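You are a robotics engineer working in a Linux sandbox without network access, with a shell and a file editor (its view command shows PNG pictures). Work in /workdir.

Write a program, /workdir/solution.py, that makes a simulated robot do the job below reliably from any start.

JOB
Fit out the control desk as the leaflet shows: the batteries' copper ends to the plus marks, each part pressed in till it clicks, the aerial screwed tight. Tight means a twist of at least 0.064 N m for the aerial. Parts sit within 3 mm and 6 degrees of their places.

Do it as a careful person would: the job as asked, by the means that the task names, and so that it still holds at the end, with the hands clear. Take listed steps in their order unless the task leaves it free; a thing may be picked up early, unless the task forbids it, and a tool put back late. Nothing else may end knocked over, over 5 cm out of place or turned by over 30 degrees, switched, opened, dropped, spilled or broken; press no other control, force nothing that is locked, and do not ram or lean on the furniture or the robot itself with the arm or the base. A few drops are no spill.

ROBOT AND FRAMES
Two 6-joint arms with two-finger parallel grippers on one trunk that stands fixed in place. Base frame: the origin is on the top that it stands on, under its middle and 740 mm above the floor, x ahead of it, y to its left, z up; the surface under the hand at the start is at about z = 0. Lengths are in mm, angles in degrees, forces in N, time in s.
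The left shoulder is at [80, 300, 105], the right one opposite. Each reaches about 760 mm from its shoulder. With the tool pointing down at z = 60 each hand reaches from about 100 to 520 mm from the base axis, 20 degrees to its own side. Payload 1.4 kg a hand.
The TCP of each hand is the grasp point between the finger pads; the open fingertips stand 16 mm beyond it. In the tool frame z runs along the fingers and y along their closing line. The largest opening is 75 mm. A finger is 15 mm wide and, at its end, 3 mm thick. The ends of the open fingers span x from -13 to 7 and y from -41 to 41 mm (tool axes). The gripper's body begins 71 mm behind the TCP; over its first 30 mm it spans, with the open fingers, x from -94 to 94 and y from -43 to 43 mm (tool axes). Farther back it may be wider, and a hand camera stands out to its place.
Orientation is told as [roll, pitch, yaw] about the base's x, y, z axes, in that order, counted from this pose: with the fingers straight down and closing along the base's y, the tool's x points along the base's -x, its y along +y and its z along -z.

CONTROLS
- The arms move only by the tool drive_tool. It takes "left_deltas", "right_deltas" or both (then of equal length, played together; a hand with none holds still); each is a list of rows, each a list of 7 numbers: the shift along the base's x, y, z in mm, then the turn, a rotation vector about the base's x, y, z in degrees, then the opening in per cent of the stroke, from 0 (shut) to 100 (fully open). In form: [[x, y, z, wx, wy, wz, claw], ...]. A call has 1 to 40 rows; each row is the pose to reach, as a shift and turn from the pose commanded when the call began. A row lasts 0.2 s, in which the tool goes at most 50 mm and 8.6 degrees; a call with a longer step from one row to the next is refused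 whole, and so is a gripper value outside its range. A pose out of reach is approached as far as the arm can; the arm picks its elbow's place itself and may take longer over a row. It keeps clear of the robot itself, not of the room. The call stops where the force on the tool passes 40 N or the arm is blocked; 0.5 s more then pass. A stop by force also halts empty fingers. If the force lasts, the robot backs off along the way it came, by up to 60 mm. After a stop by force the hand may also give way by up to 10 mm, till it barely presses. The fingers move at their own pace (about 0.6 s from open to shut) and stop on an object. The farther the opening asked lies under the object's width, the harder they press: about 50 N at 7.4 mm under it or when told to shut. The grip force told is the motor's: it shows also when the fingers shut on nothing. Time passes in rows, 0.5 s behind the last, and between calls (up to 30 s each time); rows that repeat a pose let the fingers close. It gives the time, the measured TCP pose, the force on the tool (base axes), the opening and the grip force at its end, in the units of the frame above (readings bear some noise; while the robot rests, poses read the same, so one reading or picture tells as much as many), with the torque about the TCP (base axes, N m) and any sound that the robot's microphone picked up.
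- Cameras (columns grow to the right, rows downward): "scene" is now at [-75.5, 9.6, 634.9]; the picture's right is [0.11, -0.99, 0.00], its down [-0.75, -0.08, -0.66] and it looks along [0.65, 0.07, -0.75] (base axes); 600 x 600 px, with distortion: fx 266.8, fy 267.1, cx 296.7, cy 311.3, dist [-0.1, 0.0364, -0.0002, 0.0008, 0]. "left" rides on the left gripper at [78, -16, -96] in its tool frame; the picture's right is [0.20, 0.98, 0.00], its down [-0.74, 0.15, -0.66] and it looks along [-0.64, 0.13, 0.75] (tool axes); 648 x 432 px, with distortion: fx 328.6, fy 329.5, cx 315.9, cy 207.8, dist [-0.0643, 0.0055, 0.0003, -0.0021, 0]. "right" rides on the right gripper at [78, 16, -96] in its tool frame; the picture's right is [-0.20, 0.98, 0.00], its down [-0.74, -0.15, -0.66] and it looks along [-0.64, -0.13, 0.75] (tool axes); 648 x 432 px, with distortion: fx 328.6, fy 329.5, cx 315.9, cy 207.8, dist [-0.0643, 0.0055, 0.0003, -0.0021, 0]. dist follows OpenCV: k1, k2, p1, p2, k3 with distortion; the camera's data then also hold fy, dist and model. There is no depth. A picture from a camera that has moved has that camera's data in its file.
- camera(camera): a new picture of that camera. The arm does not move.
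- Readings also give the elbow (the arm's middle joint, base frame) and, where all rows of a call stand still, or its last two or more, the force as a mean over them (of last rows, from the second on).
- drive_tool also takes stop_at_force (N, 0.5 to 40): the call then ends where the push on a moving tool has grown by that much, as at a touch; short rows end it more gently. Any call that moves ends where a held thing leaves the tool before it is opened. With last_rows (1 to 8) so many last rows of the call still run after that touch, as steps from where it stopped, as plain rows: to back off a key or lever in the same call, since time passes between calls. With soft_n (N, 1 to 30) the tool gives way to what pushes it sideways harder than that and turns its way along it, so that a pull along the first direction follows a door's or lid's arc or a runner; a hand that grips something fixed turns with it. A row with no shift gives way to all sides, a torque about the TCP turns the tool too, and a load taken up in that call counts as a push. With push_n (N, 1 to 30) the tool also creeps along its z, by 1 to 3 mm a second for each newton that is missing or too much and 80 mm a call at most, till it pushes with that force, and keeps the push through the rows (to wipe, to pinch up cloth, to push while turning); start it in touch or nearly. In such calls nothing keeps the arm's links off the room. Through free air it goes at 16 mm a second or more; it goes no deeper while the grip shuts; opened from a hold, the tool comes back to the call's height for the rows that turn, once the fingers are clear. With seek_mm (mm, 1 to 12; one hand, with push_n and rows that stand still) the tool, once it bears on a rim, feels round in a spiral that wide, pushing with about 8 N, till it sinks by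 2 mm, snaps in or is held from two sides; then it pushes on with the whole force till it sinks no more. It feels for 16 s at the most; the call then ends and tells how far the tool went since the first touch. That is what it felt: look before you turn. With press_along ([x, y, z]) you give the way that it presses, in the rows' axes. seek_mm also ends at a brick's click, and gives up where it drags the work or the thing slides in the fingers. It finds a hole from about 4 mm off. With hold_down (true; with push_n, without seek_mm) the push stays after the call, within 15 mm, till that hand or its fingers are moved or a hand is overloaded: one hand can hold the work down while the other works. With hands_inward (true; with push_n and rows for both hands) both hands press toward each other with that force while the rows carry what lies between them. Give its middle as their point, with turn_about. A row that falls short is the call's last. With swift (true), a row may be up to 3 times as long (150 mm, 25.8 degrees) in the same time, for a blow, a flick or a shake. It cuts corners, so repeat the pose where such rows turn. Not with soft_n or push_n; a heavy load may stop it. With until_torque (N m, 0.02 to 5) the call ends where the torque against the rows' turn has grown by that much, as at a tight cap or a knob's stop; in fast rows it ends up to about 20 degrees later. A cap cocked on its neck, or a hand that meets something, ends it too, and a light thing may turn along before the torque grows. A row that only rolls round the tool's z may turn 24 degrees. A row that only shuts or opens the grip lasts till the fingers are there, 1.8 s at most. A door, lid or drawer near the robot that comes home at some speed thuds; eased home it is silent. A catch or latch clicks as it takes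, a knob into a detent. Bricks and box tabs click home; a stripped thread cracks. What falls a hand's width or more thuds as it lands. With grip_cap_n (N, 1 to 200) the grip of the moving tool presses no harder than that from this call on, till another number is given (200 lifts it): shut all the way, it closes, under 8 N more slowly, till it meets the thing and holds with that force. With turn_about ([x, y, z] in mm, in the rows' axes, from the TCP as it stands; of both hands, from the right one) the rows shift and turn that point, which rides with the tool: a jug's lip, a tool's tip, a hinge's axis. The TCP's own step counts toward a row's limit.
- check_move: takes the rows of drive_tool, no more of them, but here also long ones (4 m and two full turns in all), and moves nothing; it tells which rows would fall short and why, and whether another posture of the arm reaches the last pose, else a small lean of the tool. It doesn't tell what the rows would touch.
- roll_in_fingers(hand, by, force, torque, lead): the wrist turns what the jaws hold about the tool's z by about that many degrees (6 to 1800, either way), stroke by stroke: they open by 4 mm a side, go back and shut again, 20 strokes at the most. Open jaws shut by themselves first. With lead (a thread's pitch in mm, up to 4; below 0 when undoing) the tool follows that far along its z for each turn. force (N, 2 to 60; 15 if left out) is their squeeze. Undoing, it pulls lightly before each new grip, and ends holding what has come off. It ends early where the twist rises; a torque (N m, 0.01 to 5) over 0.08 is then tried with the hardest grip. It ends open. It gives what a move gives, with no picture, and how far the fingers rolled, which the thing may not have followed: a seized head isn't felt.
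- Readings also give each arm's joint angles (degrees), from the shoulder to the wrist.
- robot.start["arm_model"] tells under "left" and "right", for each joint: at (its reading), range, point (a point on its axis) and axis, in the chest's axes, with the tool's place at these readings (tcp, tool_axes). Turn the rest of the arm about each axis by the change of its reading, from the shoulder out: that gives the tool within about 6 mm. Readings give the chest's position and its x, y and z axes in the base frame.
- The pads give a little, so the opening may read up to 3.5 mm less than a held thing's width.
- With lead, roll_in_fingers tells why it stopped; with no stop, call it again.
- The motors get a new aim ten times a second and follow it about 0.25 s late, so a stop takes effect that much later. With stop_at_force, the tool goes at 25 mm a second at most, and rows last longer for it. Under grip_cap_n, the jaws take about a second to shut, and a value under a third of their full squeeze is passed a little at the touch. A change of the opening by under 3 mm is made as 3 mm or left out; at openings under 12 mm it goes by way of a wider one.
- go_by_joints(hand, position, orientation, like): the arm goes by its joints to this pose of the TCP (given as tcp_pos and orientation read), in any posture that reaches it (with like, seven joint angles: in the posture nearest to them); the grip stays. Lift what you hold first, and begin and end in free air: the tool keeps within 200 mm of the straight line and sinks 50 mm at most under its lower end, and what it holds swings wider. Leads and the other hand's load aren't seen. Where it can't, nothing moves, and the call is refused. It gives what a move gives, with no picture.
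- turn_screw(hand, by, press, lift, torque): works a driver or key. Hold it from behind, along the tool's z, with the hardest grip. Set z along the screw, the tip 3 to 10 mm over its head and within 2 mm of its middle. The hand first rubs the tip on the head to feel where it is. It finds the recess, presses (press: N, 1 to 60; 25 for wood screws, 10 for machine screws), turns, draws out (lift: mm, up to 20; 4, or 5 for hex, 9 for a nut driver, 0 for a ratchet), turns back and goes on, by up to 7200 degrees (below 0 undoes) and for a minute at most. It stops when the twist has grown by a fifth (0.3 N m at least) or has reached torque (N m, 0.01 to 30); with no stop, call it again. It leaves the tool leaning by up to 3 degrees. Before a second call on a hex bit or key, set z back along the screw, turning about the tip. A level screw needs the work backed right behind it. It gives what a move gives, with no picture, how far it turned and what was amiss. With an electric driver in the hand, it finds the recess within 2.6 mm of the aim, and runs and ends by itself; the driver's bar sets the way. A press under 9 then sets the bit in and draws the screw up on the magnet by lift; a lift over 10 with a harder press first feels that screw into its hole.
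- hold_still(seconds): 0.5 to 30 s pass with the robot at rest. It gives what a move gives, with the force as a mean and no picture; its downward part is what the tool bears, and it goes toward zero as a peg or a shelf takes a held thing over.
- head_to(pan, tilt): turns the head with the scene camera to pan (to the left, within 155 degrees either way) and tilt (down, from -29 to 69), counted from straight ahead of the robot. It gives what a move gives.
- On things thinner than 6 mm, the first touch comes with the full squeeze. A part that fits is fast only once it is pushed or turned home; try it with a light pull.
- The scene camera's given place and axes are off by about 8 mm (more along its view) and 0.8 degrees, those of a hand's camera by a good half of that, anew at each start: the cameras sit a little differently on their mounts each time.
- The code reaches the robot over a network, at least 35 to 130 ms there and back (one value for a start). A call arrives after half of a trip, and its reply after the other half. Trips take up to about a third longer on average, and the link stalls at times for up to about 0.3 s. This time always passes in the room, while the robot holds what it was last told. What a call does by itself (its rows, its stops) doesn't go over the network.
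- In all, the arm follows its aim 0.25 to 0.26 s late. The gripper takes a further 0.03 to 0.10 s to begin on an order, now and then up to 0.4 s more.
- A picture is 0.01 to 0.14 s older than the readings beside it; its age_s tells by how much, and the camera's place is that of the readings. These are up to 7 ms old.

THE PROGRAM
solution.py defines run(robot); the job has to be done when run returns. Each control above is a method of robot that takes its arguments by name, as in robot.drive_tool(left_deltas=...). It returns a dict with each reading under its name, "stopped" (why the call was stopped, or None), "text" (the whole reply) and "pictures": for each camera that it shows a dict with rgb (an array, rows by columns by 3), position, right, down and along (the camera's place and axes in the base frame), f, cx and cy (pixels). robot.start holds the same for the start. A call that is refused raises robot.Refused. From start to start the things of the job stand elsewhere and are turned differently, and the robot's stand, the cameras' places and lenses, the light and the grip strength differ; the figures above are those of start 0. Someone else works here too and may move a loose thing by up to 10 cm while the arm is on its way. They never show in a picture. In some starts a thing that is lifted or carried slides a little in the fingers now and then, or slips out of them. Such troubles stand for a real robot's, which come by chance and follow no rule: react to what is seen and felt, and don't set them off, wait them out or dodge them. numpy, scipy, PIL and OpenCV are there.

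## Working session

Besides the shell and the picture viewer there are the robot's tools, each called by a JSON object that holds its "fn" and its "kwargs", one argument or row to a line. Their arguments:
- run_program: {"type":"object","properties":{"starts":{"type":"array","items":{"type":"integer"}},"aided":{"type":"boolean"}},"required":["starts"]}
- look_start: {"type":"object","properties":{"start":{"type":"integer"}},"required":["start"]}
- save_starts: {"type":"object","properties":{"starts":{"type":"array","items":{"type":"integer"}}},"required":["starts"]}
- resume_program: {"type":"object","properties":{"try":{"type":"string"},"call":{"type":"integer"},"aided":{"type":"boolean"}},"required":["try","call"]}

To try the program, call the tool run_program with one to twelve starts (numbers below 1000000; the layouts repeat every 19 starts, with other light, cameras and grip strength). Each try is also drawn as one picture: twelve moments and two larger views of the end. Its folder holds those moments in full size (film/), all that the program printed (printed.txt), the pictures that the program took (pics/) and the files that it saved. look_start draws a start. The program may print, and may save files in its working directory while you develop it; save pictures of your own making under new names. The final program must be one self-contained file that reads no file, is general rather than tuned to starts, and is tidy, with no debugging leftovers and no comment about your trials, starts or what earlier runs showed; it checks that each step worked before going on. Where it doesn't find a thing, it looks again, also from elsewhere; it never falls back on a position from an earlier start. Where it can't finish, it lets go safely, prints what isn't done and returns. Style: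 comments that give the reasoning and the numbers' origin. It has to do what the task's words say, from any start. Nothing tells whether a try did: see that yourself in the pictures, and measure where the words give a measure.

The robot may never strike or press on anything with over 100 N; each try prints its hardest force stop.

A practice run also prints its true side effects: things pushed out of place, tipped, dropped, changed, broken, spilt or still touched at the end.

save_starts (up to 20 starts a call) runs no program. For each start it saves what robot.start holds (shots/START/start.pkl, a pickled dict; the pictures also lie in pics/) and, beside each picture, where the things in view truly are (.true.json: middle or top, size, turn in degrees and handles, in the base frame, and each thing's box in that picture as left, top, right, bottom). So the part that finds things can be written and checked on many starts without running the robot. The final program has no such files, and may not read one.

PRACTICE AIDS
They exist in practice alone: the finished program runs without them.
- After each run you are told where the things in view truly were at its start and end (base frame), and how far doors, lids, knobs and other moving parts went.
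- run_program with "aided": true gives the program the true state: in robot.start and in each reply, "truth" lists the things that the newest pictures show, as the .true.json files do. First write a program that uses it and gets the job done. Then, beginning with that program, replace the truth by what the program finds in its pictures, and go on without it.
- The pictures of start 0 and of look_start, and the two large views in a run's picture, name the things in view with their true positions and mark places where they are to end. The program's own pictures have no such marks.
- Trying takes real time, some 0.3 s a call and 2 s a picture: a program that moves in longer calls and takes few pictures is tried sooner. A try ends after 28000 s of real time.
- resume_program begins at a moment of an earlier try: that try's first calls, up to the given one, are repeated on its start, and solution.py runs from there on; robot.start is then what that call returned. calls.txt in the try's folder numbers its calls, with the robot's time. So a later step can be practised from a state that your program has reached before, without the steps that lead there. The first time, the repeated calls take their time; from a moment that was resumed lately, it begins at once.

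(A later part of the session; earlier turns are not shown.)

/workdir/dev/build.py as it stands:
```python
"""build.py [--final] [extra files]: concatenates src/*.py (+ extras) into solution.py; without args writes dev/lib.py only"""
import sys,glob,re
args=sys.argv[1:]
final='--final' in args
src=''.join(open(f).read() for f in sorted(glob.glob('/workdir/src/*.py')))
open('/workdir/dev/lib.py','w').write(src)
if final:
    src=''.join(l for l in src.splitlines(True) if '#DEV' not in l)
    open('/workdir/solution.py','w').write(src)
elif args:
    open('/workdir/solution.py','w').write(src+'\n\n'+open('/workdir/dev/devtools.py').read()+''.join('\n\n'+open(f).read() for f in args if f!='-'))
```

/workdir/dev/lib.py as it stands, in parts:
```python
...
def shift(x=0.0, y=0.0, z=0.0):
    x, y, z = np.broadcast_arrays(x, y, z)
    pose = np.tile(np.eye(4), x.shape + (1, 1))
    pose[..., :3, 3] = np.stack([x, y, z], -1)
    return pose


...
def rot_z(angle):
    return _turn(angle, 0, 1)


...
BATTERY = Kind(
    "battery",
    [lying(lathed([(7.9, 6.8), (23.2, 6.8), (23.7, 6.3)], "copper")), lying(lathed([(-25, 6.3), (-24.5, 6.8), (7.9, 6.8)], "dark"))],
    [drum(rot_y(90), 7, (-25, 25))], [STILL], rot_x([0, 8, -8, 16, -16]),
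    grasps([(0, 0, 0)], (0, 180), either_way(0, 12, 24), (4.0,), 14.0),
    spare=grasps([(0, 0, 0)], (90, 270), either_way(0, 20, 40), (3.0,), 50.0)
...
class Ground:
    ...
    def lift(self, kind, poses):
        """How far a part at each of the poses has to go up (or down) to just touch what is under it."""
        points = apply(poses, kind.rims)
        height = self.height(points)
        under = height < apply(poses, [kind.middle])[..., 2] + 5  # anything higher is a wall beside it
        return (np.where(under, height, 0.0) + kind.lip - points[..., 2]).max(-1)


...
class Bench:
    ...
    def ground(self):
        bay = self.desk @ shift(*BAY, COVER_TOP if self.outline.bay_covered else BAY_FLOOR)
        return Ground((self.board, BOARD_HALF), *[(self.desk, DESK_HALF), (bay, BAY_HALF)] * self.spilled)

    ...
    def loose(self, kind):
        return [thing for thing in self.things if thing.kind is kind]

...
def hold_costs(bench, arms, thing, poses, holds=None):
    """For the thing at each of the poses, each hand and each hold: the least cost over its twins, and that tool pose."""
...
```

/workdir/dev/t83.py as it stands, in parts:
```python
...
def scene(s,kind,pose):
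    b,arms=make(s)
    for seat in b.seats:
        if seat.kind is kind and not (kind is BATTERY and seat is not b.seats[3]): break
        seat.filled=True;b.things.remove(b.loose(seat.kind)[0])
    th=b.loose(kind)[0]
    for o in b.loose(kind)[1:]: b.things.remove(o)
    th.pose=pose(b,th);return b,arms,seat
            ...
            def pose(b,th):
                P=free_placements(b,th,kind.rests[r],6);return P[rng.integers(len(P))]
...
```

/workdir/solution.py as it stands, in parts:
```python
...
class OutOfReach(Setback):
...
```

```bash
cd /workdir/dev; cat > t85.py <<'E'
from t83 import *
b,arms,seat=scene(18,BATTERY,lambda b,t:shift(30,186,7)@rot_z(-179));th=b.loose(BATTERY)[0];b.mishaps=0
for p in ((30,186),(37,188),(33,191)):
 for lee in (0,1.5,3):
  th.pose=shift(*p,7)@rot_z(-179);b.leeway=lee
  take=hold_costs(b,arms,th,th.pose[None])[0][0]
  print(p,lee,[(h,k,round(take[h,k])) for h,k in np.argwhere(take<np.inf).tolist()])
b.leeway=1.5
for x in range(160,-41,-25):
    row=''
    for y in range(400,-401,-25):
        n=0
        for yaw in (0,45,90,135):
            th.pose=shift(x,y,0)@rot_z(yaw)@BATTERY.rests[0];th.pose[2,3]+=b.ground().lift(BATTERY,th.pose)
            n+=hold_costs(b,arms,th,th.pose[None])[0].min()<np.inf
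        row+=' %s'%('.1234'[n])
    print('%4d'%x,row)
E
python3 t85.py
```

```text
(30, 186) 0 [(0, 30, 55), (0, 32, 66)]
(30, 186) 1.5 [(0, 30, 55), (0, 32, 66), (1, 1, 79), (1, 5, 104), (1, 9, 92), (1, 25, 94), (1, 27, 82), (1, 30, 70), (1, 37, 94)]
(30, 186) 3 [(0, 1, 95), (0, 4, 108), (0, 30, 55), (0, 31, 124), (0, 32, 66), (1, 1, 79), (1, 5, 104), (1, 6, 119), (1, 9, 92), (1, 21, 155), (1, 24, 164), (1, 25, 94), (1, 27, 82), (1, 29, 165), (1, 30, 70), (1, 37, 94)]
(37, 188) 0 []
(37, 188) 1.5 [(0, 32, 136), (1, 37, 98)]
(37, 188) 3 [(0, 30, 102), (0, 31, 205), (0, 32, 109), (1, 1, 94), (1, 9, 103), (1, 25, 107), (1, 30, 105), (1, 37, 98)]
(33, 191) 0 [(0, 30, 86)]
(33, 191) 1.5 [(0, 30, 82), (0, 32, 95), (1, 30, 87), (1, 37, 100)]
(33, 191) 3 [(0, 30, 82), (0, 31, 178), (0, 32, 95), (1, 30, 87), (1, 37, 100)]
 160  . 1 2 4 4 4 4 4 4 4 4 4 4 4 4 4 4 4 4 4 4 4 4 4 4 4 4 4 4 4 4 4 4
 135  . . 1 1 3 4 4 4 4 4 4 4 4 4 4 4 4 4 4 4 4 4 4 4 4 4 4 3 3 3 4 4 4
 110  . . 1 1 . 1 4 4 4 4 4 4 4 4 4 4 4 4 4 4 4 4 4 4 4 4 4 1 1 1 2 2 3
  85  . . . . . . . 1 4 4 4 4 4 4 4 4 4 4 4 4 4 4 4 4 4 1 . . . . . . 1
  60  . . . . . . . . 2 4 4 4 4 4 4 4 4 4 4 4 4 4 4 4 2 . . . . . . . .
  35  . . . . . . . . 4 4 4 4 4 4 3 1 . 1 3 4 4 4 4 3 3 . . . . . . . 1
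  10  . . . . . . 1 1 4 4 4 4 4 4 1 . . . 1 4 4 4 4 4 4 2 1 . . 1 1 1 4
 -15  . . . . 1 3 4 4 4 4 4 4 4 4 1 . . . 1 4 4 4 4 4 4 4 4 3 1 1 3 3 3
 -40  . . . 1 2 4 4 4 4 4 4 4 4 4 3 1 . 1 3 4 4 4 4 4 4 4 4 4 2 3 4 4 4
```

```bash
cd /workdir/dev; python3 build.py - && python3 chk.py ../solution.py | tail -5
```

```text
undefined []
unused ['run']
unused attrs ['truth', 'h']
edges ['eye']
long lines [2175, 2621, 2716, 2722, 2723, 2724, 2726, 2727]
```

{"fn": "run_program", "kwargs": {
  "starts": [92,94,95,96,98,99,101,102,103,107,108,109]
}}

```text
start 92: the program ran to its end; ended at 904 s after 650 calls; force stops 1, the hardest at 42 N; side effects: none; picture: runs/024_start92/film.png
truly, at the start (base frame, mm): control desk middle [289.0, 115.0, 35.0], turned 28.0 degrees; battery middle [127.0, 471.0, 7.0], turned 134.0 degrees; battery middle [246.0, 375.0, 16.0], turned -132.0 degrees; battery middle [456.0, 337.0, 16.0], turned 127.0 degrees; battery middle [468.0, 190.0, 16.0], turned -77.0 degrees; battery cover middle [417.0, -158.0, 20.0], turned 2.0 degrees; radio module middle [286.0, -87.0, 22.0], turned 106.0 degrees; trim knob middle [212.0, -30.0, 19.0], turned -90.0 degrees; arming plug middle [212.0, -110.0, 28.0], turned -90.0 degrees; joystick module middle [333.0, 289.0, 25.0], turned 175.0 degrees; joystick module middle [353.0, -62.0, 25.0], turned 148.0 degrees; aerial middle [350.0, 418.0, 55.0], turned -90.0 degrees; teal t-shirt middle [293.0, -361.0, 32.0], its own corners (two of the hem, then the upper outer ends) [[214.0, -365.0, 1.0], [286.0, -357.0, 1.0], [342.0, -459.0, 1.0], [238.0, -284.0, 1.0]], the middle of its top edge [377.0, -383.0, 5.0], 21% lying open; radio board middle [320.0, 140.0, 12.0], turned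 -90.0 degrees; control desk leaflet middle [608.0, 89.0, 133.0], turned -90.0 degrees; duster middle [281.0, 664.0, 18.0], its own corners [[375.0, 716.0, 5.0], [372.0, 629.0, 10.0], [190.0, 657.0, 1.0], [243.0, 750.0, 1.0]], 25% lying open
truly, at the end (base frame, mm): control desk middle [288.0, 115.0, 35.0], turned 28.0 degrees; battery cover middle [297.0, 99.0, 52.0], turned 28.0 degrees; radio module middle [238.0, 141.0, 50.0], turned 28.0 degrees; trim knob middle [298.0, 170.0, 59.0], turned -70.0 degrees; arming plug middle [345.0, 195.0, 52.0], turned -42.0 degrees; joystick module middle [218.0, 58.0, 61.0], turned -63.0 degrees; joystick module middle [375.0, 141.0, 62.0], turned 118.0 degrees; aerial middle [188.0, 112.0, 96.0], turned 121.0 degrees; teal t-shirt middle [293.0, -361.0, 32.0], its own corners (two of the hem, then the upper outer ends) [[214.0, -365.0, 1.0], [286.0, -357.0, 1.0], [342.0, -459.0, 1.0], [238.0, -284.0, 1.0]], the middle of its top edge [377.0, -383.0, 5.0], 21% lying open
joystick module: the robot won't bring its arm that way
joystick module: the robot won't bring its arm that way
The desk is fitted out.
t 904.0 cpu 147 pics 122

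start 94: the program ran to its end; ended at 975 s after 669 calls; force stops 0; side effects: none; picture: runs/024_start94/film.png
truly, at the start (base frame, mm): control desk middle [325.0, -58.0, 35.0], turned -90.0 degrees; battery middle [107.0, 151.0, 7.0], turned -59.0 degrees; battery middle [251.0, 147.0, 16.0], turned 90.0 degrees; battery middle [367.0, 92.0, 16.0], turned 170.0 degrees; battery middle [369.0, 153.0, 16.0], turned -117.0 degrees; battery cover middle [389.0, -281.0, 20.0], turned -87.0 degrees; radio module middle [296.0, -305.0, 22.0], turned 110.0 degrees; trim knob middle [230.0, -276.0, 19.0], turned -13.0 degrees; arming plug middle [217.0, -338.0, 18.0], turned -83.0 degrees; joystick module middle [440.0, 93.0, 25.0], turned 54.0 degrees; joystick module middle [279.0, -243.0, 37.0], turned -102.0 degrees; aerial middle [346.0, 220.0, 55.0], turned -90.0 degrees; duster middle [281.0, 464.0, 18.0], its own corners [[375.0, 516.0, 5.0], [372.0, 429.0, 10.0], [190.0, 457.0, 1.0], [243.0, 550.0, 1.0]], 25% lying open; radio board middle [315.0, -58.0, 12.0], turned -90.0 degrees; teal t-shirt middle [293.0, -561.0, 32.0], its own corners (two of the hem, then the upper outer ends) [[214.0, -565.0, 1.0], [286.0, -557.0, 1.0], [342.0, -659.0, 1.0], [238.0, -484.0, 1.0]], the middle of its top edge [377.0, -583.0, 5.0], 21% lying open; control desk leaflet middle [605.0, -52.0, 133.0], turned -93.0 degrees
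truly, at the end (base frame, mm): control desk middle [325.0, -58.0, 35.0], turned -90.0 degrees; battery cover middle [307.0, -58.0, 52.0], turned -90.0 degrees; radio module middle [371.0, -26.0, 50.0], turned -90.0 degrees; trim knob middle [369.0, -92.0, 59.0], turned -67.0 degrees; arming plug middle [368.0, -146.0, 52.0], turned -122.0 degrees; joystick module middle [306.0, -147.0, 61.0], turned 90.0 degrees; joystick module middle [307.0, 31.0, 62.0], turned 0.0 degrees; aerial middle [369.0, 32.0, 96.0], turned 129.0 degrees; duster middle [281.0, 464.0, 18.0], its own corners [[375.0, 516.0, 5.0], [372.0, 429.0, 10.0], [190.0, 457.0, 1.0], [243.0, 550.0, 1.0]], 25% lying open; teal t-shirt middle [293.0, -561.0, 32.0], its own corners (two of the hem, then the upper outer ends) [[214.0, -565.0, 1.0], [286.0, -557.0, 1.0], [342.0, -659.0, 1.0], [238.0, -484.0, 1.0]], the middle of its top edge [377.0, -583.0, 5.0], 21% lying open
The desk is fitted out.
t 974.5 cpu 151 pics 125

start 95: the program ran to its end; ended at 829 s after 603 calls; force stops 0; side effects: none; picture: runs/024_start95/film.png
truly, at the start (base frame, mm): control desk middle [324.0, 73.0, 35.0], turned -104.0 degrees; battery middle [202.0, 290.0, 16.0], turned -54.0 degrees; battery middle [256.0, 244.0, 16.0], turned 89.0 degrees; battery middle [302.0, 244.0, 16.0], turned -91.0 degrees; battery middle [453.0, 67.0, 16.0], turned -37.0 degrees; battery cover middle [401.0, -240.0, 20.0], turned 95.0 degrees; radio module middle [314.0, -232.0, 22.0], turned 74.0 degrees; trim knob middle [234.0, -121.0, 19.0], turned 106.0 degrees; arming plug middle [246.0, -191.0, 18.0], turned 28.0 degrees; joystick module middle [439.0, 241.0, 25.0], turned -14.0 degrees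; joystick module middle [313.0, -109.0, 25.0], turned 133.0 degrees; aerial middle [352.0, 316.0, 55.0], turned -91.0 degrees; teal t-shirt middle [293.0, -461.0, 32.0], its own corners (two of the hem, then the upper outer ends) [[214.0, -465.0, 1.0], [286.0, -457.0, 1.0], [342.0, -559.0, 1.0], [238.0, -384.0, 1.0]], the middle of its top edge [377.0, -483.0, 5.0], 21% lying open; radio board middle [318.0, 38.0, 12.0], turned -91.0 degrees; duster middle [281.0, 564.0, 18.0], its own corners [[375.0, 616.0, 5.0], [372.0, 529.0, 10.0], [190.0, 557.0, 1.0], [243.0, 650.0, 1.0]], 25% lying open; control desk leaflet middle [602.0, 43.0, 133.0], turned -88.0 degrees
truly, at the end (base frame, mm): control desk middle [324.0, 74.0, 35.0], turned -104.0 degrees; battery cover middle [306.0, 78.0, 52.0], turned -104.0 degrees; radio module middle [376.0, 94.0, 50.0], turned -104.0 degrees; trim knob middle [358.0, 30.0, 59.0], turned 62.0 degrees; arming plug middle [345.0, -23.0, 52.0], turned -108.0 degrees; joystick module middle [285.0, -9.0, 61.0], turned -13.0 degrees; joystick module middle [328.0, 164.0, 61.0], turned -104.0 degrees; aerial middle [388.0, 150.0, 96.0], turned 139.0 degrees; teal t-shirt middle [293.0, -461.0, 32.0], its own corners (two of the hem, then the upper outer ends) [[214.0, -465.0, 1.0], [286.0, -457.0, 1.0], [342.0, -559.0, 1.0], [238.0, -384.0, 1.0]], the middle of its top edge [377.0, -483.0, 5.0], 21% lying open; duster middle [281.0, 564.0, 18.0], its own corners [[375.0, 616.0, 5.0], [372.0, 529.0, 10.0], [190.0, 557.0, 1.0], [243.0, 650.0, 1.0]], 25% lying open
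The desk is fitted out.
t 829.4 cpu 127 pics 112

start 96: the program ran to its end; ended at 987 s after 698 calls; force stops 1, the hardest at 40 N; side effects: none; picture: runs/024_start96/film.png
truly, at the start (base frame, mm): control desk middle [262.0, 67.0, 35.0], turned 87.0 degrees; battery middle [172.0, 333.0, 16.0], turned -93.0 degrees; battery middle [205.0, 245.0, 16.0], turned 90.0 degrees; battery middle [387.0, 251.0, 16.0], turned 15.0 degrees; battery middle [406.0, 134.0, 16.0], turned -66.0 degrees; battery cover middle [417.0, -248.0, 20.0], turned 169.0 degrees; radio module middle [242.0, -221.0, 26.0], turned -75.0 degrees; trim knob middle [162.0, -164.0, 19.0], turned 93.0 degrees; arming plug middle [162.0, -210.0, 28.0], turned -90.0 degrees; joystick module middle [384.0, 18.0, 25.0], turned 129.0 degrees; joystick module middle [235.0, -145.0, 37.0], turned -102.0 degrees; aerial middle [300.0, 318.0, 55.0], turned -90.0 degrees; teal t-shirt middle [243.0, -461.0, 32.0], its own corners (two of the hem, then the upper outer ends) [[164.0, -465.0, 1.0], [236.0, -457.0, 1.0], [292.0, -559.0, 1.0], [188.0, -384.0, 1.0]], the middle of its top edge [327.0, -483.0, 5.0], 21% lying open; control desk leaflet middle [554.0, 44.0, 133.0], turned -91.0 degrees; radio board middle [270.0, 40.0, 12.0], turned -90.0 degrees; duster middle [231.0, 564.0, 18.0], its own corners [[325.0, 616.0, 5.0], [322.0, 529.0, 10.0], [140.0, 557.0, 1.0], [193.0, 650.0, 1.0]], 25% lying open
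truly, at the end (base frame, mm): control desk middle [261.0, 66.0, 35.0], turned 87.0 degrees; battery cover middle [279.0, 65.0, 52.0], turned -93.0 degrees; radio module middle [214.0, 37.0, 50.0], turned 87.0 degrees; trim knob middle [219.0, 102.0, 59.0], turned 156.0 degrees; arming plug middle [222.0, 156.0, 52.0], turned -22.0 degrees; joystick module middle [284.0, 154.0, 62.0], turned 177.0 degrees; joystick module middle [274.0, -24.0, 61.0], turned -93.0 degrees; aerial middle [213.0, -21.0, 96.0], turned 108.0 degrees; teal t-shirt middle [243.0, -461.0, 32.0], its own corners (two of the hem, then the upper outer ends) [[164.0, -465.0, 1.0], [236.0, -457.0, 1.0], [292.0, -559.0, 1.0], [188.0, -384.0, 1.0]], the middle of its top edge [327.0, -483.0, 5.0], 21% lying open; duster middle [231.0, 564.0, 18.0], its own corners [[325.0, 616.0, 5.0], [322.0, 529.0, 10.0], [140.0, 557.0, 1.0], [193.0, 650.0, 1.0]], 25% lying open
battery: the battery isn't as it was last seen
joystick module: no clear way for the left arm
joystick module: stopped in row 13 (right hand): the held thing left the tool; the commanded pose is now the measured one
joystick module: the joystick module has slipped out of the fingers
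The desk is fitted out.
t 987.2 cpu 152 pics 129

start 98: the program ran to its end; ended at 968 s after 646 calls; force stops 0; side effects: none; picture: runs/024_start98/film.png
truly, at the start (base frame, mm): control desk middle [259.0, -52.0, 35.0], turned 17.0 degrees; battery middle [123.0, 172.0, 16.0], turned 41.0 degrees; battery middle [190.0, 145.0, 16.0], turned 34.0 degrees; battery middle [309.0, 145.0, 16.0], turned 179.0 degrees; battery middle [385.0, 110.0, 16.0], turned -43.0 degrees; battery cover middle [345.0, -232.0, 20.0], turned -87.0 degrees; radio module middle [263.0, -272.0, 22.0], turned -4.0 degrees; trim knob middle [165.0, -194.0, 19.0], turned 101.0 degrees; arming plug middle [162.0, -260.0, 28.0], turned -90.0 degrees; joystick module middle [387.0, 183.0, 25.0], turned 99.0 degrees; joystick module middle [226.0, -196.0, 25.0], turned 33.0 degrees; aerial middle [300.0, 268.0, 55.0], turned -90.0 degrees; control desk leaflet middle [536.0, 50.0, 133.0], turned -89.0 degrees; teal t-shirt middle [243.0, -511.0, 32.0], its own corners (two of the hem, then the upper outer ends) [[164.0, -515.0, 1.0], [236.0, -507.0, 1.0], [292.0, -609.0, 1.0], [188.0, -434.0, 1.0]], the middle of its top edge [327.0, -533.0, 5.0], 21% lying open; duster middle [231.0, 514.0, 18.0], its own corners [[325.0, 566.0, 5.0], [322.0, 479.0, 10.0], [140.0, 507.0, 1.0], [193.0, 600.0, 1.0]], 25% lying open; radio board middle [270.0, -10.0, 12.0], turned -90.0 degrees
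truly, at the end (base frame, mm): control desk middle [259.0, -52.0, 35.0], turned 17.0 degrees; battery cover middle [264.0, -69.0, 52.0], turned -163.0 degrees; radio module middle [215.0, -17.0, 50.0], turned 17.0 degrees; trim knob middle [279.0, 0.0, 59.0], turned 62.0 degrees; arming plug middle [331.0, 16.0, 52.0], turned 69.0 degrees; joystick module middle [179.0, -95.0, 61.0], turned -73.0 degrees; joystick module middle [349.0, -44.0, 61.0], turned -164.0 degrees; aerial middle [160.0, -35.0, 96.0], turned -47.0 degrees; teal t-shirt middle [243.0, -511.0, 32.0], its own corners (two of the hem, then the upper outer ends) [[164.0, -515.0, 1.0], [236.0, -507.0, 1.0], [292.0, -609.0, 1.0], [188.0, -434.0, 1.0]], the middle of its top edge [327.0, -533.0, 5.0], 21% lying open; duster middle [231.0, 514.0, 18.0], its own corners [[325.0, 566.0, 5.0], [322.0, 479.0, 10.0], [140.0, 507.0, 1.0], [193.0, 600.0, 1.0]], 25% lying open
joystick module: the joystick module couldn't be set down as planned
The desk is fitted out.
t 968.3 cpu 147 pics 127

start 99: the program ran to its end; ended at 860 s after 602 calls; force stops 0; side effects: none; picture: runs/024_start99/film.png
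truly, at the start (base frame, mm): control desk middle [318.0, -34.0, 35.0], turned -100.0 degrees; battery middle [104.0, 148.0, 7.0], turned -78.0 degrees; battery middle [272.0, 308.0, 7.0], turned 154.0 degrees; battery middle [277.0, 149.0, 16.0], turned -76.0 degrees; battery middle [347.0, 145.0, 16.0], turned -90.0 degrees; battery cover middle [394.0, -378.0, 19.0], turned 82.0 degrees; radio module middle [257.0, -271.0, 22.0], turned -73.0 degrees; trim knob middle [308.0, -311.0, 19.0], turned -164.0 degrees; arming plug middle [212.0, -310.0, 28.0], turned -90.0 degrees; joystick module middle [415.0, 135.0, 37.0], turned -82.0 degrees; joystick module middle [308.0, -229.0, 25.0], turned 104.0 degrees; aerial middle [350.0, 218.0, 55.0], turned -90.0 degrees; duster middle [281.0, 464.0, 18.0], its own corners [[375.0, 516.0, 5.0], [372.0, 429.0, 10.0], [190.0, 457.0, 1.0], [243.0, 550.0, 1.0]], 25% lying open; radio board middle [320.0, -60.0, 12.0], turned -90.0 degrees; teal t-shirt middle [293.0, -561.0, 32.0], its own corners (two of the hem, then the upper outer ends) [[214.0, -565.0, 1.0], [286.0, -557.0, 1.0], [342.0, -659.0, 1.0], [238.0, -484.0, 1.0]], the middle of its top edge [377.0, -583.0, 5.0], 21% lying open; control desk leaflet middle [597.0, -45.0, 133.0], turned -92.0 degrees
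truly, at the end (base frame, mm): control desk middle [318.0, -34.0, 35.0], turned -100.0 degrees; battery cover middle [300.0, -31.0, 52.0], turned -100.0 degrees; radio module middle [369.0, -10.0, 50.0], turned -100.0 degrees; trim knob middle [355.0, -75.0, 59.0], turned -174.0 degrees; arming plug middle [346.0, -128.0, 52.0], turned -117.0 degrees; joystick module middle [316.0, 57.0, 61.0], turned -100.0 degrees; joystick module middle [284.0, -118.0, 61.0], turned -10.0 degrees; aerial middle [377.0, 47.0, 96.0], turned 11.0 degrees; duster middle [281.0, 464.0, 18.0], its own corners [[375.0, 516.0, 5.0], [372.0, 429.0, 10.0], [190.0, 457.0, 1.0], [243.0, 550.0, 1.0]], 25% lying open; teal t-shirt middle [293.0, -561.0, 32.0], its own corners (two of the hem, then the upper outer ends) [[214.0, -565.0, 1.0], [286.0, -557.0, 1.0], [342.0, -659.0, 1.0], [238.0, -484.0, 1.0]], the middle of its top edge [377.0, -583.0, 5.0], 21% lying open
radio module: the robot won't bring its arm that way
The desk is fitted out.
t 860.4 cpu 155 pics 117

start 101: the program ran to its end; ended at 837 s after 569 calls; force stops 0; side effects: none; picture: runs/024_start101/film.png
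truly, at the start (base frame, mm): control desk middle [330.0, -10.0, 35.0], turned -90.0 degrees; battery middle [145.0, 159.0, 7.0], turned 59.0 degrees; battery middle [255.0, 195.0, 16.0], turned 90.0 degrees; battery middle [459.0, 60.0, 16.0], turned 58.0 degrees; battery middle [462.0, 189.0, 16.0], turned 99.0 degrees; battery cover middle [395.0, -232.0, 20.0], turned -87.0 degrees; radio module middle [292.0, -271.0, 26.0], turned -75.0 degrees; trim knob middle [212.0, -180.0, 19.0], turned -90.0 degrees; arming plug middle [220.0, -289.0, 18.0], turned -127.0 degrees; joystick module middle [367.0, 197.0, 25.0], turned 7.0 degrees; joystick module middle [285.0, -195.0, 37.0], turned -102.0 degrees; aerial middle [350.0, 268.0, 55.0], turned -90.0 degrees; teal t-shirt middle [293.0, -511.0, 32.0], its own corners (two of the hem, then the upper outer ends) [[214.0, -515.0, 1.0], [286.0, -507.0, 1.0], [342.0, -609.0, 1.0], [238.0, -434.0, 1.0]], the middle of its top edge [377.0, -533.0, 5.0], 21% lying open; duster middle [281.0, 514.0, 18.0], its own corners [[375.0, 566.0, 5.0], [372.0, 479.0, 10.0], [190.0, 507.0, 1.0], [243.0, 600.0, 1.0]], 25% lying open; control desk leaflet middle [605.0, -68.0, 133.0], turned -89.0 degrees; radio board middle [320.0, -10.0, 12.0], turned -90.0 degrees
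truly, at the end (base frame, mm): control desk middle [330.0, -10.0, 35.0], turned -90.0 degrees; battery cover middle [312.0, -10.0, 52.0], turned -90.0 degrees; radio module middle [376.0, 22.0, 50.0], turned -90.0 degrees; trim knob middle [374.0, -44.0, 59.0], turned -113.0 degrees; arming plug middle [374.0, -98.0, 52.0], turned -141.0 degrees; joystick module middle [312.0, -99.0, 61.0], turned -179.0 degrees; joystick module middle [311.0, 79.0, 62.0], turned 0.0 degrees; aerial middle [373.0, 80.0, 96.0], turned 136.0 degrees; teal t-shirt middle [293.0, -511.0, 32.0], its own corners (two of the hem, then the upper outer ends) [[214.0, -515.0, 1.0], [286.0, -507.0, 1.0], [342.0, -609.0, 1.0], [238.0, -434.0, 1.0]], the middle of its top edge [377.0, -533.0, 5.0], 21% lying open; duster middle [281.0, 514.0, 18.0], its own corners [[375.0, 566.0, 5.0], [372.0, 479.0, 10.0], [190.0, 507.0, 1.0], [243.0, 600.0, 1.0]], 25% lying open
The desk is fitted out.
t 836.6 cpu 123 pics 106

start 102: the program ran to its end; ended at 1052 s after 780 calls; force stops 0; side effects: none; picture: runs/024_start102/film.png
truly, at the start (base frame, mm): control desk middle [320.0, 13.0, 35.0], turned 28.0 degrees; battery middle [199.0, 327.0, 16.0], turned 101.0 degrees; battery middle [255.0, 245.0, 16.0], turned 90.0 degrees; battery middle [315.0, 161.0, 16.0], turned -178.0 degrees; battery middle [404.0, 236.0, 16.0], turned -111.0 degrees; battery cover middle [430.0, -266.0, 20.0], turned 179.0 degrees; radio module middle [249.0, -221.0, 22.0], turned 80.0 degrees; trim knob middle [212.0, -130.0, 19.0], turned -90.0 degrees; arming plug middle [257.0, -129.0, 18.0], turned 79.0 degrees; joystick module middle [416.0, 174.0, 25.0], turned 129.0 degrees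; joystick module middle [318.0, -140.0, 25.0], turned -29.0 degrees; aerial middle [350.0, 318.0, 55.0], turned -90.0 degrees; teal t-shirt middle [293.0, -461.0, 32.0], its own corners (two of the hem, then the upper outer ends) [[214.0, -465.0, 1.0], [286.0, -457.0, 1.0], [342.0, -559.0, 1.0], [238.0, -384.0, 1.0]], the middle of its top edge [377.0, -483.0, 5.0], 21% lying open; radio board middle [320.0, 40.0, 12.0], turned -90.0 degrees; duster middle [281.0, 564.0, 18.0], its own corners [[375.0, 616.0, 5.0], [372.0, 529.0, 10.0], [190.0, 557.0, 1.0], [243.0, 650.0, 1.0]], 25% lying open; control desk leaflet middle [599.0, 15.0, 133.0], turned -90.0 degrees
truly, at the end (base frame, mm): control desk middle [319.0, 14.0, 35.0], turned 28.0 degrees; battery cover middle [327.0, -2.0, 52.0], turned -152.0 degrees; radio module middle [269.0, 39.0, 50.0], turned 28.0 degrees; trim knob middle [328.0, 68.0, 59.0], turned -119.0 degrees; arming plug middle [375.0, 94.0, 52.0], turned -104.0 degrees; joystick module middle [249.0, -44.0, 62.0], turned -62.0 degrees; joystick module middle [407.0, 40.0, 62.0], turned 118.0 degrees; aerial middle [219.0, 10.0, 96.0], turned 132.0 degrees; teal t-shirt middle [293.0, -461.0, 32.0], its own corners (two of the hem, then the upper outer ends) [[214.0, -465.0, 1.0], [286.0, -457.0, 1.0], [342.0, -559.0, 1.0], [238.0, -384.0, 1.0]], the middle of its top edge [377.0, -483.0, 5.0], 21% lying open; duster middle [281.0, 564.0, 18.0], its own corners [[375.0, 616.0, 5.0], [372.0, 529.0, 10.0], [190.0, 557.0, 1.0], [243.0, 650.0, 1.0]], 25% lying open
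arming plug: the arming plug doesn't go into its socket
joystick module: the robot won't bring its arm that way
The desk is fitted out.
t 1052.0 cpu 177 pics 147

start 103: the program ran to its end; ended at 826 s after 558 calls; force stops 0; side effects: none; picture: runs/024_start103/film.png
truly, at the start (base frame, mm): control desk middle [296.0, 1.0, 35.0], turned 8.0 degrees; battery middle [125.0, 175.0, 7.0], turned -50.0 degrees; battery middle [249.0, 333.0, 16.0], turned 136.0 degrees; battery middle [467.0, 215.0, 16.0], turned 74.0 degrees; battery middle [362.0, 179.0, 16.0], turned -4.0 degrees; battery cover middle [426.0, -253.0, 20.0], turned 173.0 degrees; radio module middle [260.0, -222.0, 22.0], turned 154.0 degrees; trim knob middle [212.0, -130.0, 19.0], turned -90.0 degrees; arming plug middle [212.0, -210.0, 28.0], turned -90.0 degrees; joystick module middle [427.0, 127.0, 25.0], turned 172.0 degrees; joystick module middle [285.0, -145.0, 37.0], turned -102.0 degrees; aerial middle [350.0, 318.0, 55.0], turned -90.0 degrees; teal t-shirt middle [293.0, -461.0, 32.0], its own corners (two of the hem, then the upper outer ends) [[214.0, -465.0, 1.0], [286.0, -457.0, 1.0], [342.0, -559.0, 1.0], [238.0, -384.0, 1.0]], the middle of its top edge [377.0, -483.0, 5.0], 21% lying open; radio board middle [320.0, 40.0, 12.0], turned -90.0 degrees; control desk leaflet middle [608.0, 82.0, 133.0], turned -92.0 degrees; duster middle [281.0, 564.0, 18.0], its own corners [[375.0, 616.0, 5.0], [372.0, 529.0, 10.0], [190.0, 557.0, 1.0], [243.0, 650.0, 1.0]], 25% lying open
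truly, at the end (base frame, mm): control desk middle [296.0, 2.0, 35.0], turned 8.0 degrees; battery cover middle [298.0, -16.0, 52.0], turned -172.0 degrees; radio module middle [258.0, 44.0, 50.0], turned 7.0 degrees; trim knob middle [324.0, 50.0, 59.0], turned 19.0 degrees; arming plug middle [377.0, 57.0, 52.0], turned -29.0 degrees; joystick module middle [385.0, -4.0, 62.0], turned -82.0 degrees; joystick module middle [210.0, -28.0, 61.0], turned -82.0 degrees; aerial middle [201.0, 34.0, 96.0], turned -175.0 degrees; teal t-shirt middle [293.0, -461.0, 32.0], its own corners (two of the hem, then the upper outer ends) [[214.0, -465.0, 1.0], [286.0, -457.0, 1.0], [342.0, -559.0, 1.0], [238.0, -384.0, 1.0]], the middle of its top edge [377.0, -483.0, 5.0], 21% lying open; duster middle [281.0, 564.0, 18.0], its own corners [[375.0, 616.0, 5.0], [372.0, 529.0, 10.0], [190.0, 557.0, 1.0], [243.0, 650.0, 1.0]], 25% lying open
joystick module: the joystick module isn't as it was last seen
joystick module: the joystick module isn't as it was last seen
The desk is fitted out.
t 826.3 cpu 145 pics 108

start 107: the program ran to its end; ended at 919 s after 622 calls; force stops 0; side effects: none; picture: runs/024_start107/film.png
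truly, at the start (base frame, mm): control desk middle [330.0, 40.0, 35.0], turned -90.0 degrees; battery middle [155.0, 249.0, 12.0], turned -172.0 degrees; battery middle [60.0, 103.0, 7.0], turned 160.0 degrees; battery middle [281.0, 217.0, 16.0], turned 121.0 degrees; battery middle [436.0, -12.0, 16.0], turned -162.0 degrees; battery cover middle [439.0, -260.0, 20.0], turned 15.0 degrees; radio module middle [292.0, -221.0, 26.0], turned -75.0 degrees; trim knob middle [212.0, -130.0, 19.0], turned -90.0 degrees; arming plug middle [212.0, -210.0, 28.0], turned -90.0 degrees; joystick module middle [349.0, 201.0, 25.0], turned -16.0 degrees; joystick module middle [290.0, -110.0, 25.0], turned 37.0 degrees; aerial middle [350.0, 318.0, 55.0], turned -90.0 degrees; teal t-shirt middle [293.0, -461.0, 32.0], its own corners (two of the hem, then the upper outer ends) [[214.0, -465.0, 1.0], [286.0, -457.0, 1.0], [342.0, -559.0, 1.0], [238.0, -384.0, 1.0]], the middle of its top edge [377.0, -483.0, 5.0], 21% lying open; control desk leaflet middle [592.0, 96.0, 133.0], turned -88.0 degrees; radio board middle [320.0, 40.0, 12.0], turned -90.0 degrees; duster middle [281.0, 564.0, 18.0], its own corners [[375.0, 616.0, 5.0], [372.0, 529.0, 10.0], [190.0, 557.0, 1.0], [243.0, 650.0, 1.0]], 25% lying open
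truly, at the end (base frame, mm): control desk middle [330.0, 41.0, 35.0], turned -90.0 degrees; battery cover middle [312.0, 41.0, 52.0], turned 90.0 degrees; radio module middle [376.0, 72.0, 50.0], turned -91.0 degrees; trim knob middle [374.0, 6.0, 59.0], turned -139.0 degrees; arming plug middle [374.0, -47.0, 52.0], turned -49.0 degrees; joystick module middle [312.0, 130.0, 62.0], turned 180.0 degrees; joystick module middle [312.0, -48.0, 61.0], turned 179.0 degrees; aerial middle [374.0, 130.0, 96.0], turned -12.0 degrees; teal t-shirt middle [293.0, -461.0, 32.0], its own corners (two of the hem, then the upper outer ends) [[214.0, -465.0, 1.0], [286.0, -457.0, 1.0], [342.0, -559.0, 1.0], [238.0, -384.0, 1.0]], the middle of its top edge [377.0, -483.0, 5.0], 21% lying open; duster middle [281.0, 564.0, 18.0], its own corners [[375.0, 616.0, 5.0], [372.0, 529.0, 10.0], [190.0, 557.0, 1.0], [243.0, 650.0, 1.0]], 25% lying open
battery: the robot won't bring its arm that way
battery: the robot won't bring its arm that way
radio module: the radio module isn't as it was last seen
The desk is fitted out.
t 919.3 cpu 160 pics 119

start 108: the program ran to its end; ended at 875 s after 344 calls; force stops 0; side effects: none; picture: runs/024_start108/film.png
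truly, at the start (base frame, mm): control desk middle [294.0, -78.0, 35.0], turned -89.0 degrees; battery middle [67.0, 163.0, 7.0], turned -165.0 degrees; battery middle [256.0, 169.0, 16.0], turned 90.0 degrees; battery middle [406.0, 156.0, 16.0], turned -106.0 degrees; battery middle [354.0, 109.0, 16.0], turned -14.0 degrees; battery cover middle [395.0, -282.0, 20.0], turned -87.0 degrees; radio module middle [296.0, -292.0, 22.0], turned 59.0 degrees; trim knob middle [221.0, -271.0, 19.0], turned 25.0 degrees; arming plug middle [212.0, -310.0, 28.0], turned -90.0 degrees; joystick module middle [449.0, -34.0, 25.0], turned 158.0 degrees; joystick module middle [414.0, -184.0, 25.0], turned -11.0 degrees; aerial middle [350.0, 218.0, 55.0], turned -90.0 degrees; duster middle [281.0, 464.0, 18.0], its own corners [[375.0, 516.0, 5.0], [372.0, 429.0, 10.0], [190.0, 457.0, 1.0], [243.0, 550.0, 1.0]], 25% lying open; radio board middle [320.0, -60.0, 12.0], turned -90.0 degrees; teal t-shirt middle [293.0, -561.0, 32.0], its own corners (two of the hem, then the upper outer ends) [[214.0, -565.0, 1.0], [286.0, -557.0, 1.0], [342.0, -659.0, 1.0], [238.0, -484.0, 1.0]], the middle of its top edge [377.0, -583.0, 5.0], 21% lying open; control desk leaflet middle [604.0, -53.0, 133.0], turned -89.0 degrees
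truly, at the end (base frame, mm): control desk middle [294.0, -78.0, 35.0], turned -89.0 degrees; battery middle [-22.0, 176.0, 7.0], turned -165.0 degrees; battery middle [259.0, -50.0, 32.0], turned -89.0 degrees; battery middle [293.0, -50.0, 32.0], turned -89.0 degrees; battery middle [293.0, -106.0, 32.0], turned -90.0 degrees; battery cover middle [395.0, -282.0, 20.0], turned -87.0 degrees; radio module middle [296.0, -292.0, 22.0], turned 59.0 degrees; trim knob middle [221.0, -271.0, 19.0], turned 25.0 degrees; arming plug middle [212.0, -310.0, 28.0], turned -90.0 degrees; joystick module middle [449.0, -34.0, 25.0], turned 159.0 degrees; joystick module middle [414.0, -184.0, 25.0], turned -12.0 degrees; aerial middle [350.0, 218.0, 55.0], turned -90.0 degrees; duster middle [281.0, 464.0, 18.0], its own corners [[375.0, 516.0, 5.0], [372.0, 429.0, 10.0], [190.0, 457.0, 1.0], [243.0, 550.0, 1.0]], 25% lying open; teal t-shirt middle [293.0, -561.0, 32.0], its own corners (two of the hem, then the upper outer ends) [[214.0, -565.0, 1.0], [286.0, -557.0, 1.0], [342.0, -659.0, 1.0], [238.0, -484.0, 1.0]], the middle of its top edge [377.0, -583.0, 5.0], 21% lying open
battery: the battery isn't as it was last seen
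battery: the fingers don't get to their place
battery: the battery isn't as it was last seen
battery: the battery isn't as it was last seen
battery: the battery isn't as it was last seen
battery: the battery isn't as it was last seen
battery: the battery isn't as it was last seen
battery: the battery isn't as it was last seen
battery: the battery isn't as it was last seen
battery: the battery isn't as it was last seen
battery: the battery isn't as it was last seen
battery: the battery isn't as it was last seen
battery: the battery isn't as it was last seen
battery: the battery isn't as it was last seen
battery: the battery isn't as it was last seen
battery: the battery isn't as it was last seen
battery: the battery isn't as it was last seen
battery: the battery isn't as it was last seen
Not fitted: battery, battery cover, radio module, trim knob, arming plug, joystick module, joystick module, aerial
t 874.5 cpu 266 pics 103

start 109: the program ran to its end; ended at 1118 s after 723 calls; force stops 0; side effects: none; picture: runs/024_start109/film.png
truly, at the start (base frame, mm): control desk middle [214.0, -59.0, 35.0], turned -46.0 degrees; battery middle [142.0, 207.0, 16.0], turned 121.0 degrees; battery middle [133.0, 95.0, 16.0], turned 5.0 degrees; battery middle [352.0, 143.0, 16.0], turned 89.0 degrees; battery middle [297.0, 145.0, 16.0], turned -90.0 degrees; battery cover middle [373.0, -364.0, 20.0], turned 37.0 degrees; radio module middle [215.0, -327.0, 22.0], turned 164.0 degrees; trim knob middle [161.0, -243.0, 19.0], turned -52.0 degrees; arming plug middle [162.0, -310.0, 28.0], turned -90.0 degrees; joystick module middle [403.0, -125.0, 25.0], turned -44.0 degrees; joystick module middle [249.0, -232.0, 25.0], turned 176.0 degrees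; aerial middle [300.0, 218.0, 55.0], turned -90.0 degrees; duster middle [231.0, 464.0, 18.0], its own corners [[325.0, 516.0, 5.0], [322.0, 429.0, 10.0], [140.0, 457.0, 1.0], [193.0, 550.0, 1.0]], 25% lying open; control desk leaflet middle [550.0, -64.0, 133.0], turned -88.0 degrees; radio board middle [270.0, -60.0, 12.0], turned -90.0 degrees; teal t-shirt middle [243.0, -561.0, 32.0], its own corners (two of the hem, then the upper outer ends) [[164.0, -565.0, 1.0], [236.0, -557.0, 1.0], [292.0, -659.0, 1.0], [188.0, -484.0, 1.0]], the middle of its top edge [327.0, -583.0, 5.0], 21% lying open
truly, at the end (base frame, mm): control desk middle [214.0, -59.0, 35.0], turned -46.0 degrees; battery cover middle [201.0, -71.0, 52.0], turned -46.0 degrees; radio module middle [225.0, -4.0, 50.0], turned -46.0 degrees; trim knob middle [269.0, -53.0, 59.0], turned 9.0 degrees; arming plug middle [307.0, -92.0, 52.0], turned -120.0 degrees; joystick module middle [140.0, -7.0, 61.0], turned 44.0 degrees; joystick module middle [262.0, -136.0, 61.0], turned 44.0 degrees; aerial middle [184.0, 37.0, 96.0], turned -178.0 degrees; duster middle [231.0, 464.0, 18.0], its own corners [[325.0, 516.0, 5.0], [322.0, 429.0, 10.0], [140.0, 457.0, 1.0], [193.0, 550.0, 1.0]], 25% lying open; teal t-shirt middle [243.0, -561.0, 32.0], its own corners (two of the hem, then the upper outer ends) [[164.0, -565.0, 1.0], [236.0, -557.0, 1.0], [292.0, -659.0, 1.0], [188.0, -484.0, 1.0]], the middle of its top edge [327.0, -583.0, 5.0], 21% lying open
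battery: the robot won't bring its arm that way
battery: stopped in row 5 (left hand): the held thing left the tool; the commanded pose is now the measured one
battery: the battery has slipped out of the fingers
battery: the battery has slipped out of the fingers
battery: the fingers missed the battery
battery: the battery isn't as it was last seen
battery cover: no battery cover is found that can be taken
battery cover: no battery cover is found that can be taken
battery cover: no battery cover is found that can be taken
battery cover: no battery cover is found that can be taken
battery cover: no battery cover is found that can be taken
The desk is fitted out.
t 1118.3 cpu 196 pics 146
```

```bash
cd /workdir; grep -E "PLAN|SETBACK|found batt|hover|doubt" runs/024_start108/dev.txt | cut -c1-150 | sed -n 8,50p; grep -n -B14 "don't get to their" runs/024_start108/dev.txt | cut -c1-200
```

```text
    found battery [ 62.9 164.2   7.2] up [0. 0. 1.] 0.84 []
PLAN battery [399.1 166.4  15.8] left 0 16.32 False
   hover battery [401.1 165.8  15.9] moved [2.1 0.5] cost 3.98 score 0.96 rise -2.55
PLAN battery [ 62.9 164.2   7.1] right 5 28.1 False
    doubt battery [ 62.9 164.2   7.1] 0.0 0.03
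SETBACK the battery isn't as it was last seen
    found battery [254.3 170.1  15.6] up [-0. -0.  1.] 1.0 ['battery']
PLAN battery [349.8 117.8  15.8] right 5 61.26 False
   hover battery [351.7 113.9  15.8] moved [4.3 0.7] cost 34.87 score 0.95 rise -1.12
SETBACK the fingers don't get to their place
    found battery [354.4 126.3  16. ] up [-0.  0.  1.] 0.69 ['battery']
PLAN battery [354.4 126.3  15.8] left 2 32.28 False
    found battery [350.4 120.6  13. ] up [-0.  0.  1.] 0.86 ['battery']
   hover battery [350.4 120.6  15.8] moved [5.5 8. ] cost 52.49 score 0.86 rise -2.83
    found battery [ 432.7 -176.    13.6] up [-0.  0.  1.] 0.45 []
PLAN battery [254.1 174.3  15.9] left 35 90.07 True
   hover battery [251.8 174.6  16.2] moved [2.3 0.7] cost 0.71 score 1.0 rise -1.37
    found battery [ 130.6 -101.3   10.6] up [0. 0. 1.] 0.91 ['battery']
PLAN battery [ 130.6 -101.3    6.9] right 5 7.13 False
   hover battery [132.8 -99.9   7.1] moved [2.7 1.2] cost 3.03 score 0.91 rise 0.26
PLAN battery [ 431.8 -177.1   16.1] right 0 123.87 True
SETBACK the battery isn't as it was last seen
    found battery [ 432.1 -176.7   13.3] up [-0.  0.  1.] 0.44 ['battery']
PLAN battery [ 432.1 -176.7   16. ] right 30 130.89 True
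SETBACK the battery isn't as it was last seen
    found battery [ 431.3 -177.2   14. ] up [-0. -0.  1.] 0.43 ['battery']
PLAN battery [ 431.3 -177.2   16. ] right 0 134.0 True
SETBACK the battery isn't as it was last seen
    found battery [ 432.6 -176.4   13.4] up [-0.  0.  1.] 0.47 ['battery']
PLAN battery [ 432.6 -176.4   16. ] right 30 191.84 True
SETBACK the battery isn't as it was last seen
    found battery [ 431.7 -177.2   13.7] up [-0. -0.  1.] 0.47 ['battery']
PLAN battery [ 431.7 -177.2   15.9] right 2 133.39 True
SETBACK the battery isn't as it was last seen
PLAN battery [ 431.7 -177.2   15.9] right 31 157.81 True
SETBACK the battery isn't as it was last seen
PLAN battery [ 431.7 -177.2   15.9] right 0 181.19 True
SETBACK the battery isn't as it was last seen
    found battery [ 432.2 -177.4   13.4] up [-0.  0.  1.] 0.48 ['battery']
PLAN battery [ 432.2 -177.4   16. ] right 2 183.13 True
SETBACK the battery isn't as it was last seen
PLAN battery [ 432.4 -178.2   16.2] right 31 201.89 True
SETBACK the battery isn't as it was last seen
127-  #81 drive l 22r [ 14.7 266.4 243.1 -70.4 -42.8 139.  100. ] t 198.8 [283.1 403.4 409.2] [  0.1 -59.9  24.5] [1.  0.2 3.8] 75.0
128-  #82 drive r 18r [ 115.4  -33.8 -256.4  -45.    82.    92.1  100. ] t 203.4 [ 399.6 -437.7  155.7] [ 3.  20.6 87.3] [-0.3 -0.1  0.9] 75.0
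129-  #83 pic 25 right
130-PLAN battery [349.8 117.8  15.8] right 5 61.26 False
131-  #84 drive r 16r [-44.4 525.  -91.   25.1   7.8  75.8  29.3] t 208.9 [355.3  86.9  64.4] [ -4.3  -2.1 163.4] [3.6 6.7 1.9] 22.0
132-  #85 pic 26 right
133-   hover battery [351.7 113.9  15.8] moved [4.3 0.7] cost 34.87 score 0.95 rise -1.12
134-  #86 drive r 1r [ 1.6 -3.9 -1.1 -0.  -0.  -0.7 29.3] t 210.2 [354.8  83.3  58.4] [ -3.6  -2.3 163.1] [2.3 4.3 1.1] 22.0
135-  #87 drive r 2r [  0.6   2.4 -20.1  -0.   -0.    0.   29.3] t 211.2 [356.5  85.9  44.8] [ -4.4  -2.1 163.1] [1.6 1.7 1.4] 22.0
136-  #88 drive r 2r [ 0.3  0.9 -9.1 -0.1  0.1 -0.1 29.3] t 212.2 [356.2  86.6  36. ] [ -4.2  -2.2 162.9] [2.8 3.5 0.7] 22.0
137-  #89 drive r 2r [ 0.8  1.  -9.4 -0.   0.  -0.  29.3] t 213.2 [357.5  87.6  27.6] [ -4.3  -2.2 162.8] [-1.9 -3.4  0. ] 22.0
138-  #90 drive r 2r [ 0.1  1.  -9.9 -0.2  0.1 -0.  29.3] t 214.2 [357.6  88.7  21.9] [ -4.3  -2.2 162.8] [0.7 2.  3.7] 22.0
139-    ease miss [-0.1 -0.  -4.6 -0.2  0.1 -0. ]
140-  #91 drive r 5r [-1.8 -5.3 48.5  0.3 -0.2  0.2 29.3] t 215.8 [355.6  82.6  56.6] [ -3.4  -2.4 162.7] [-0.3  0.7 -0.9] 22.0
141:SETBACK the fingers don't get to their place
```

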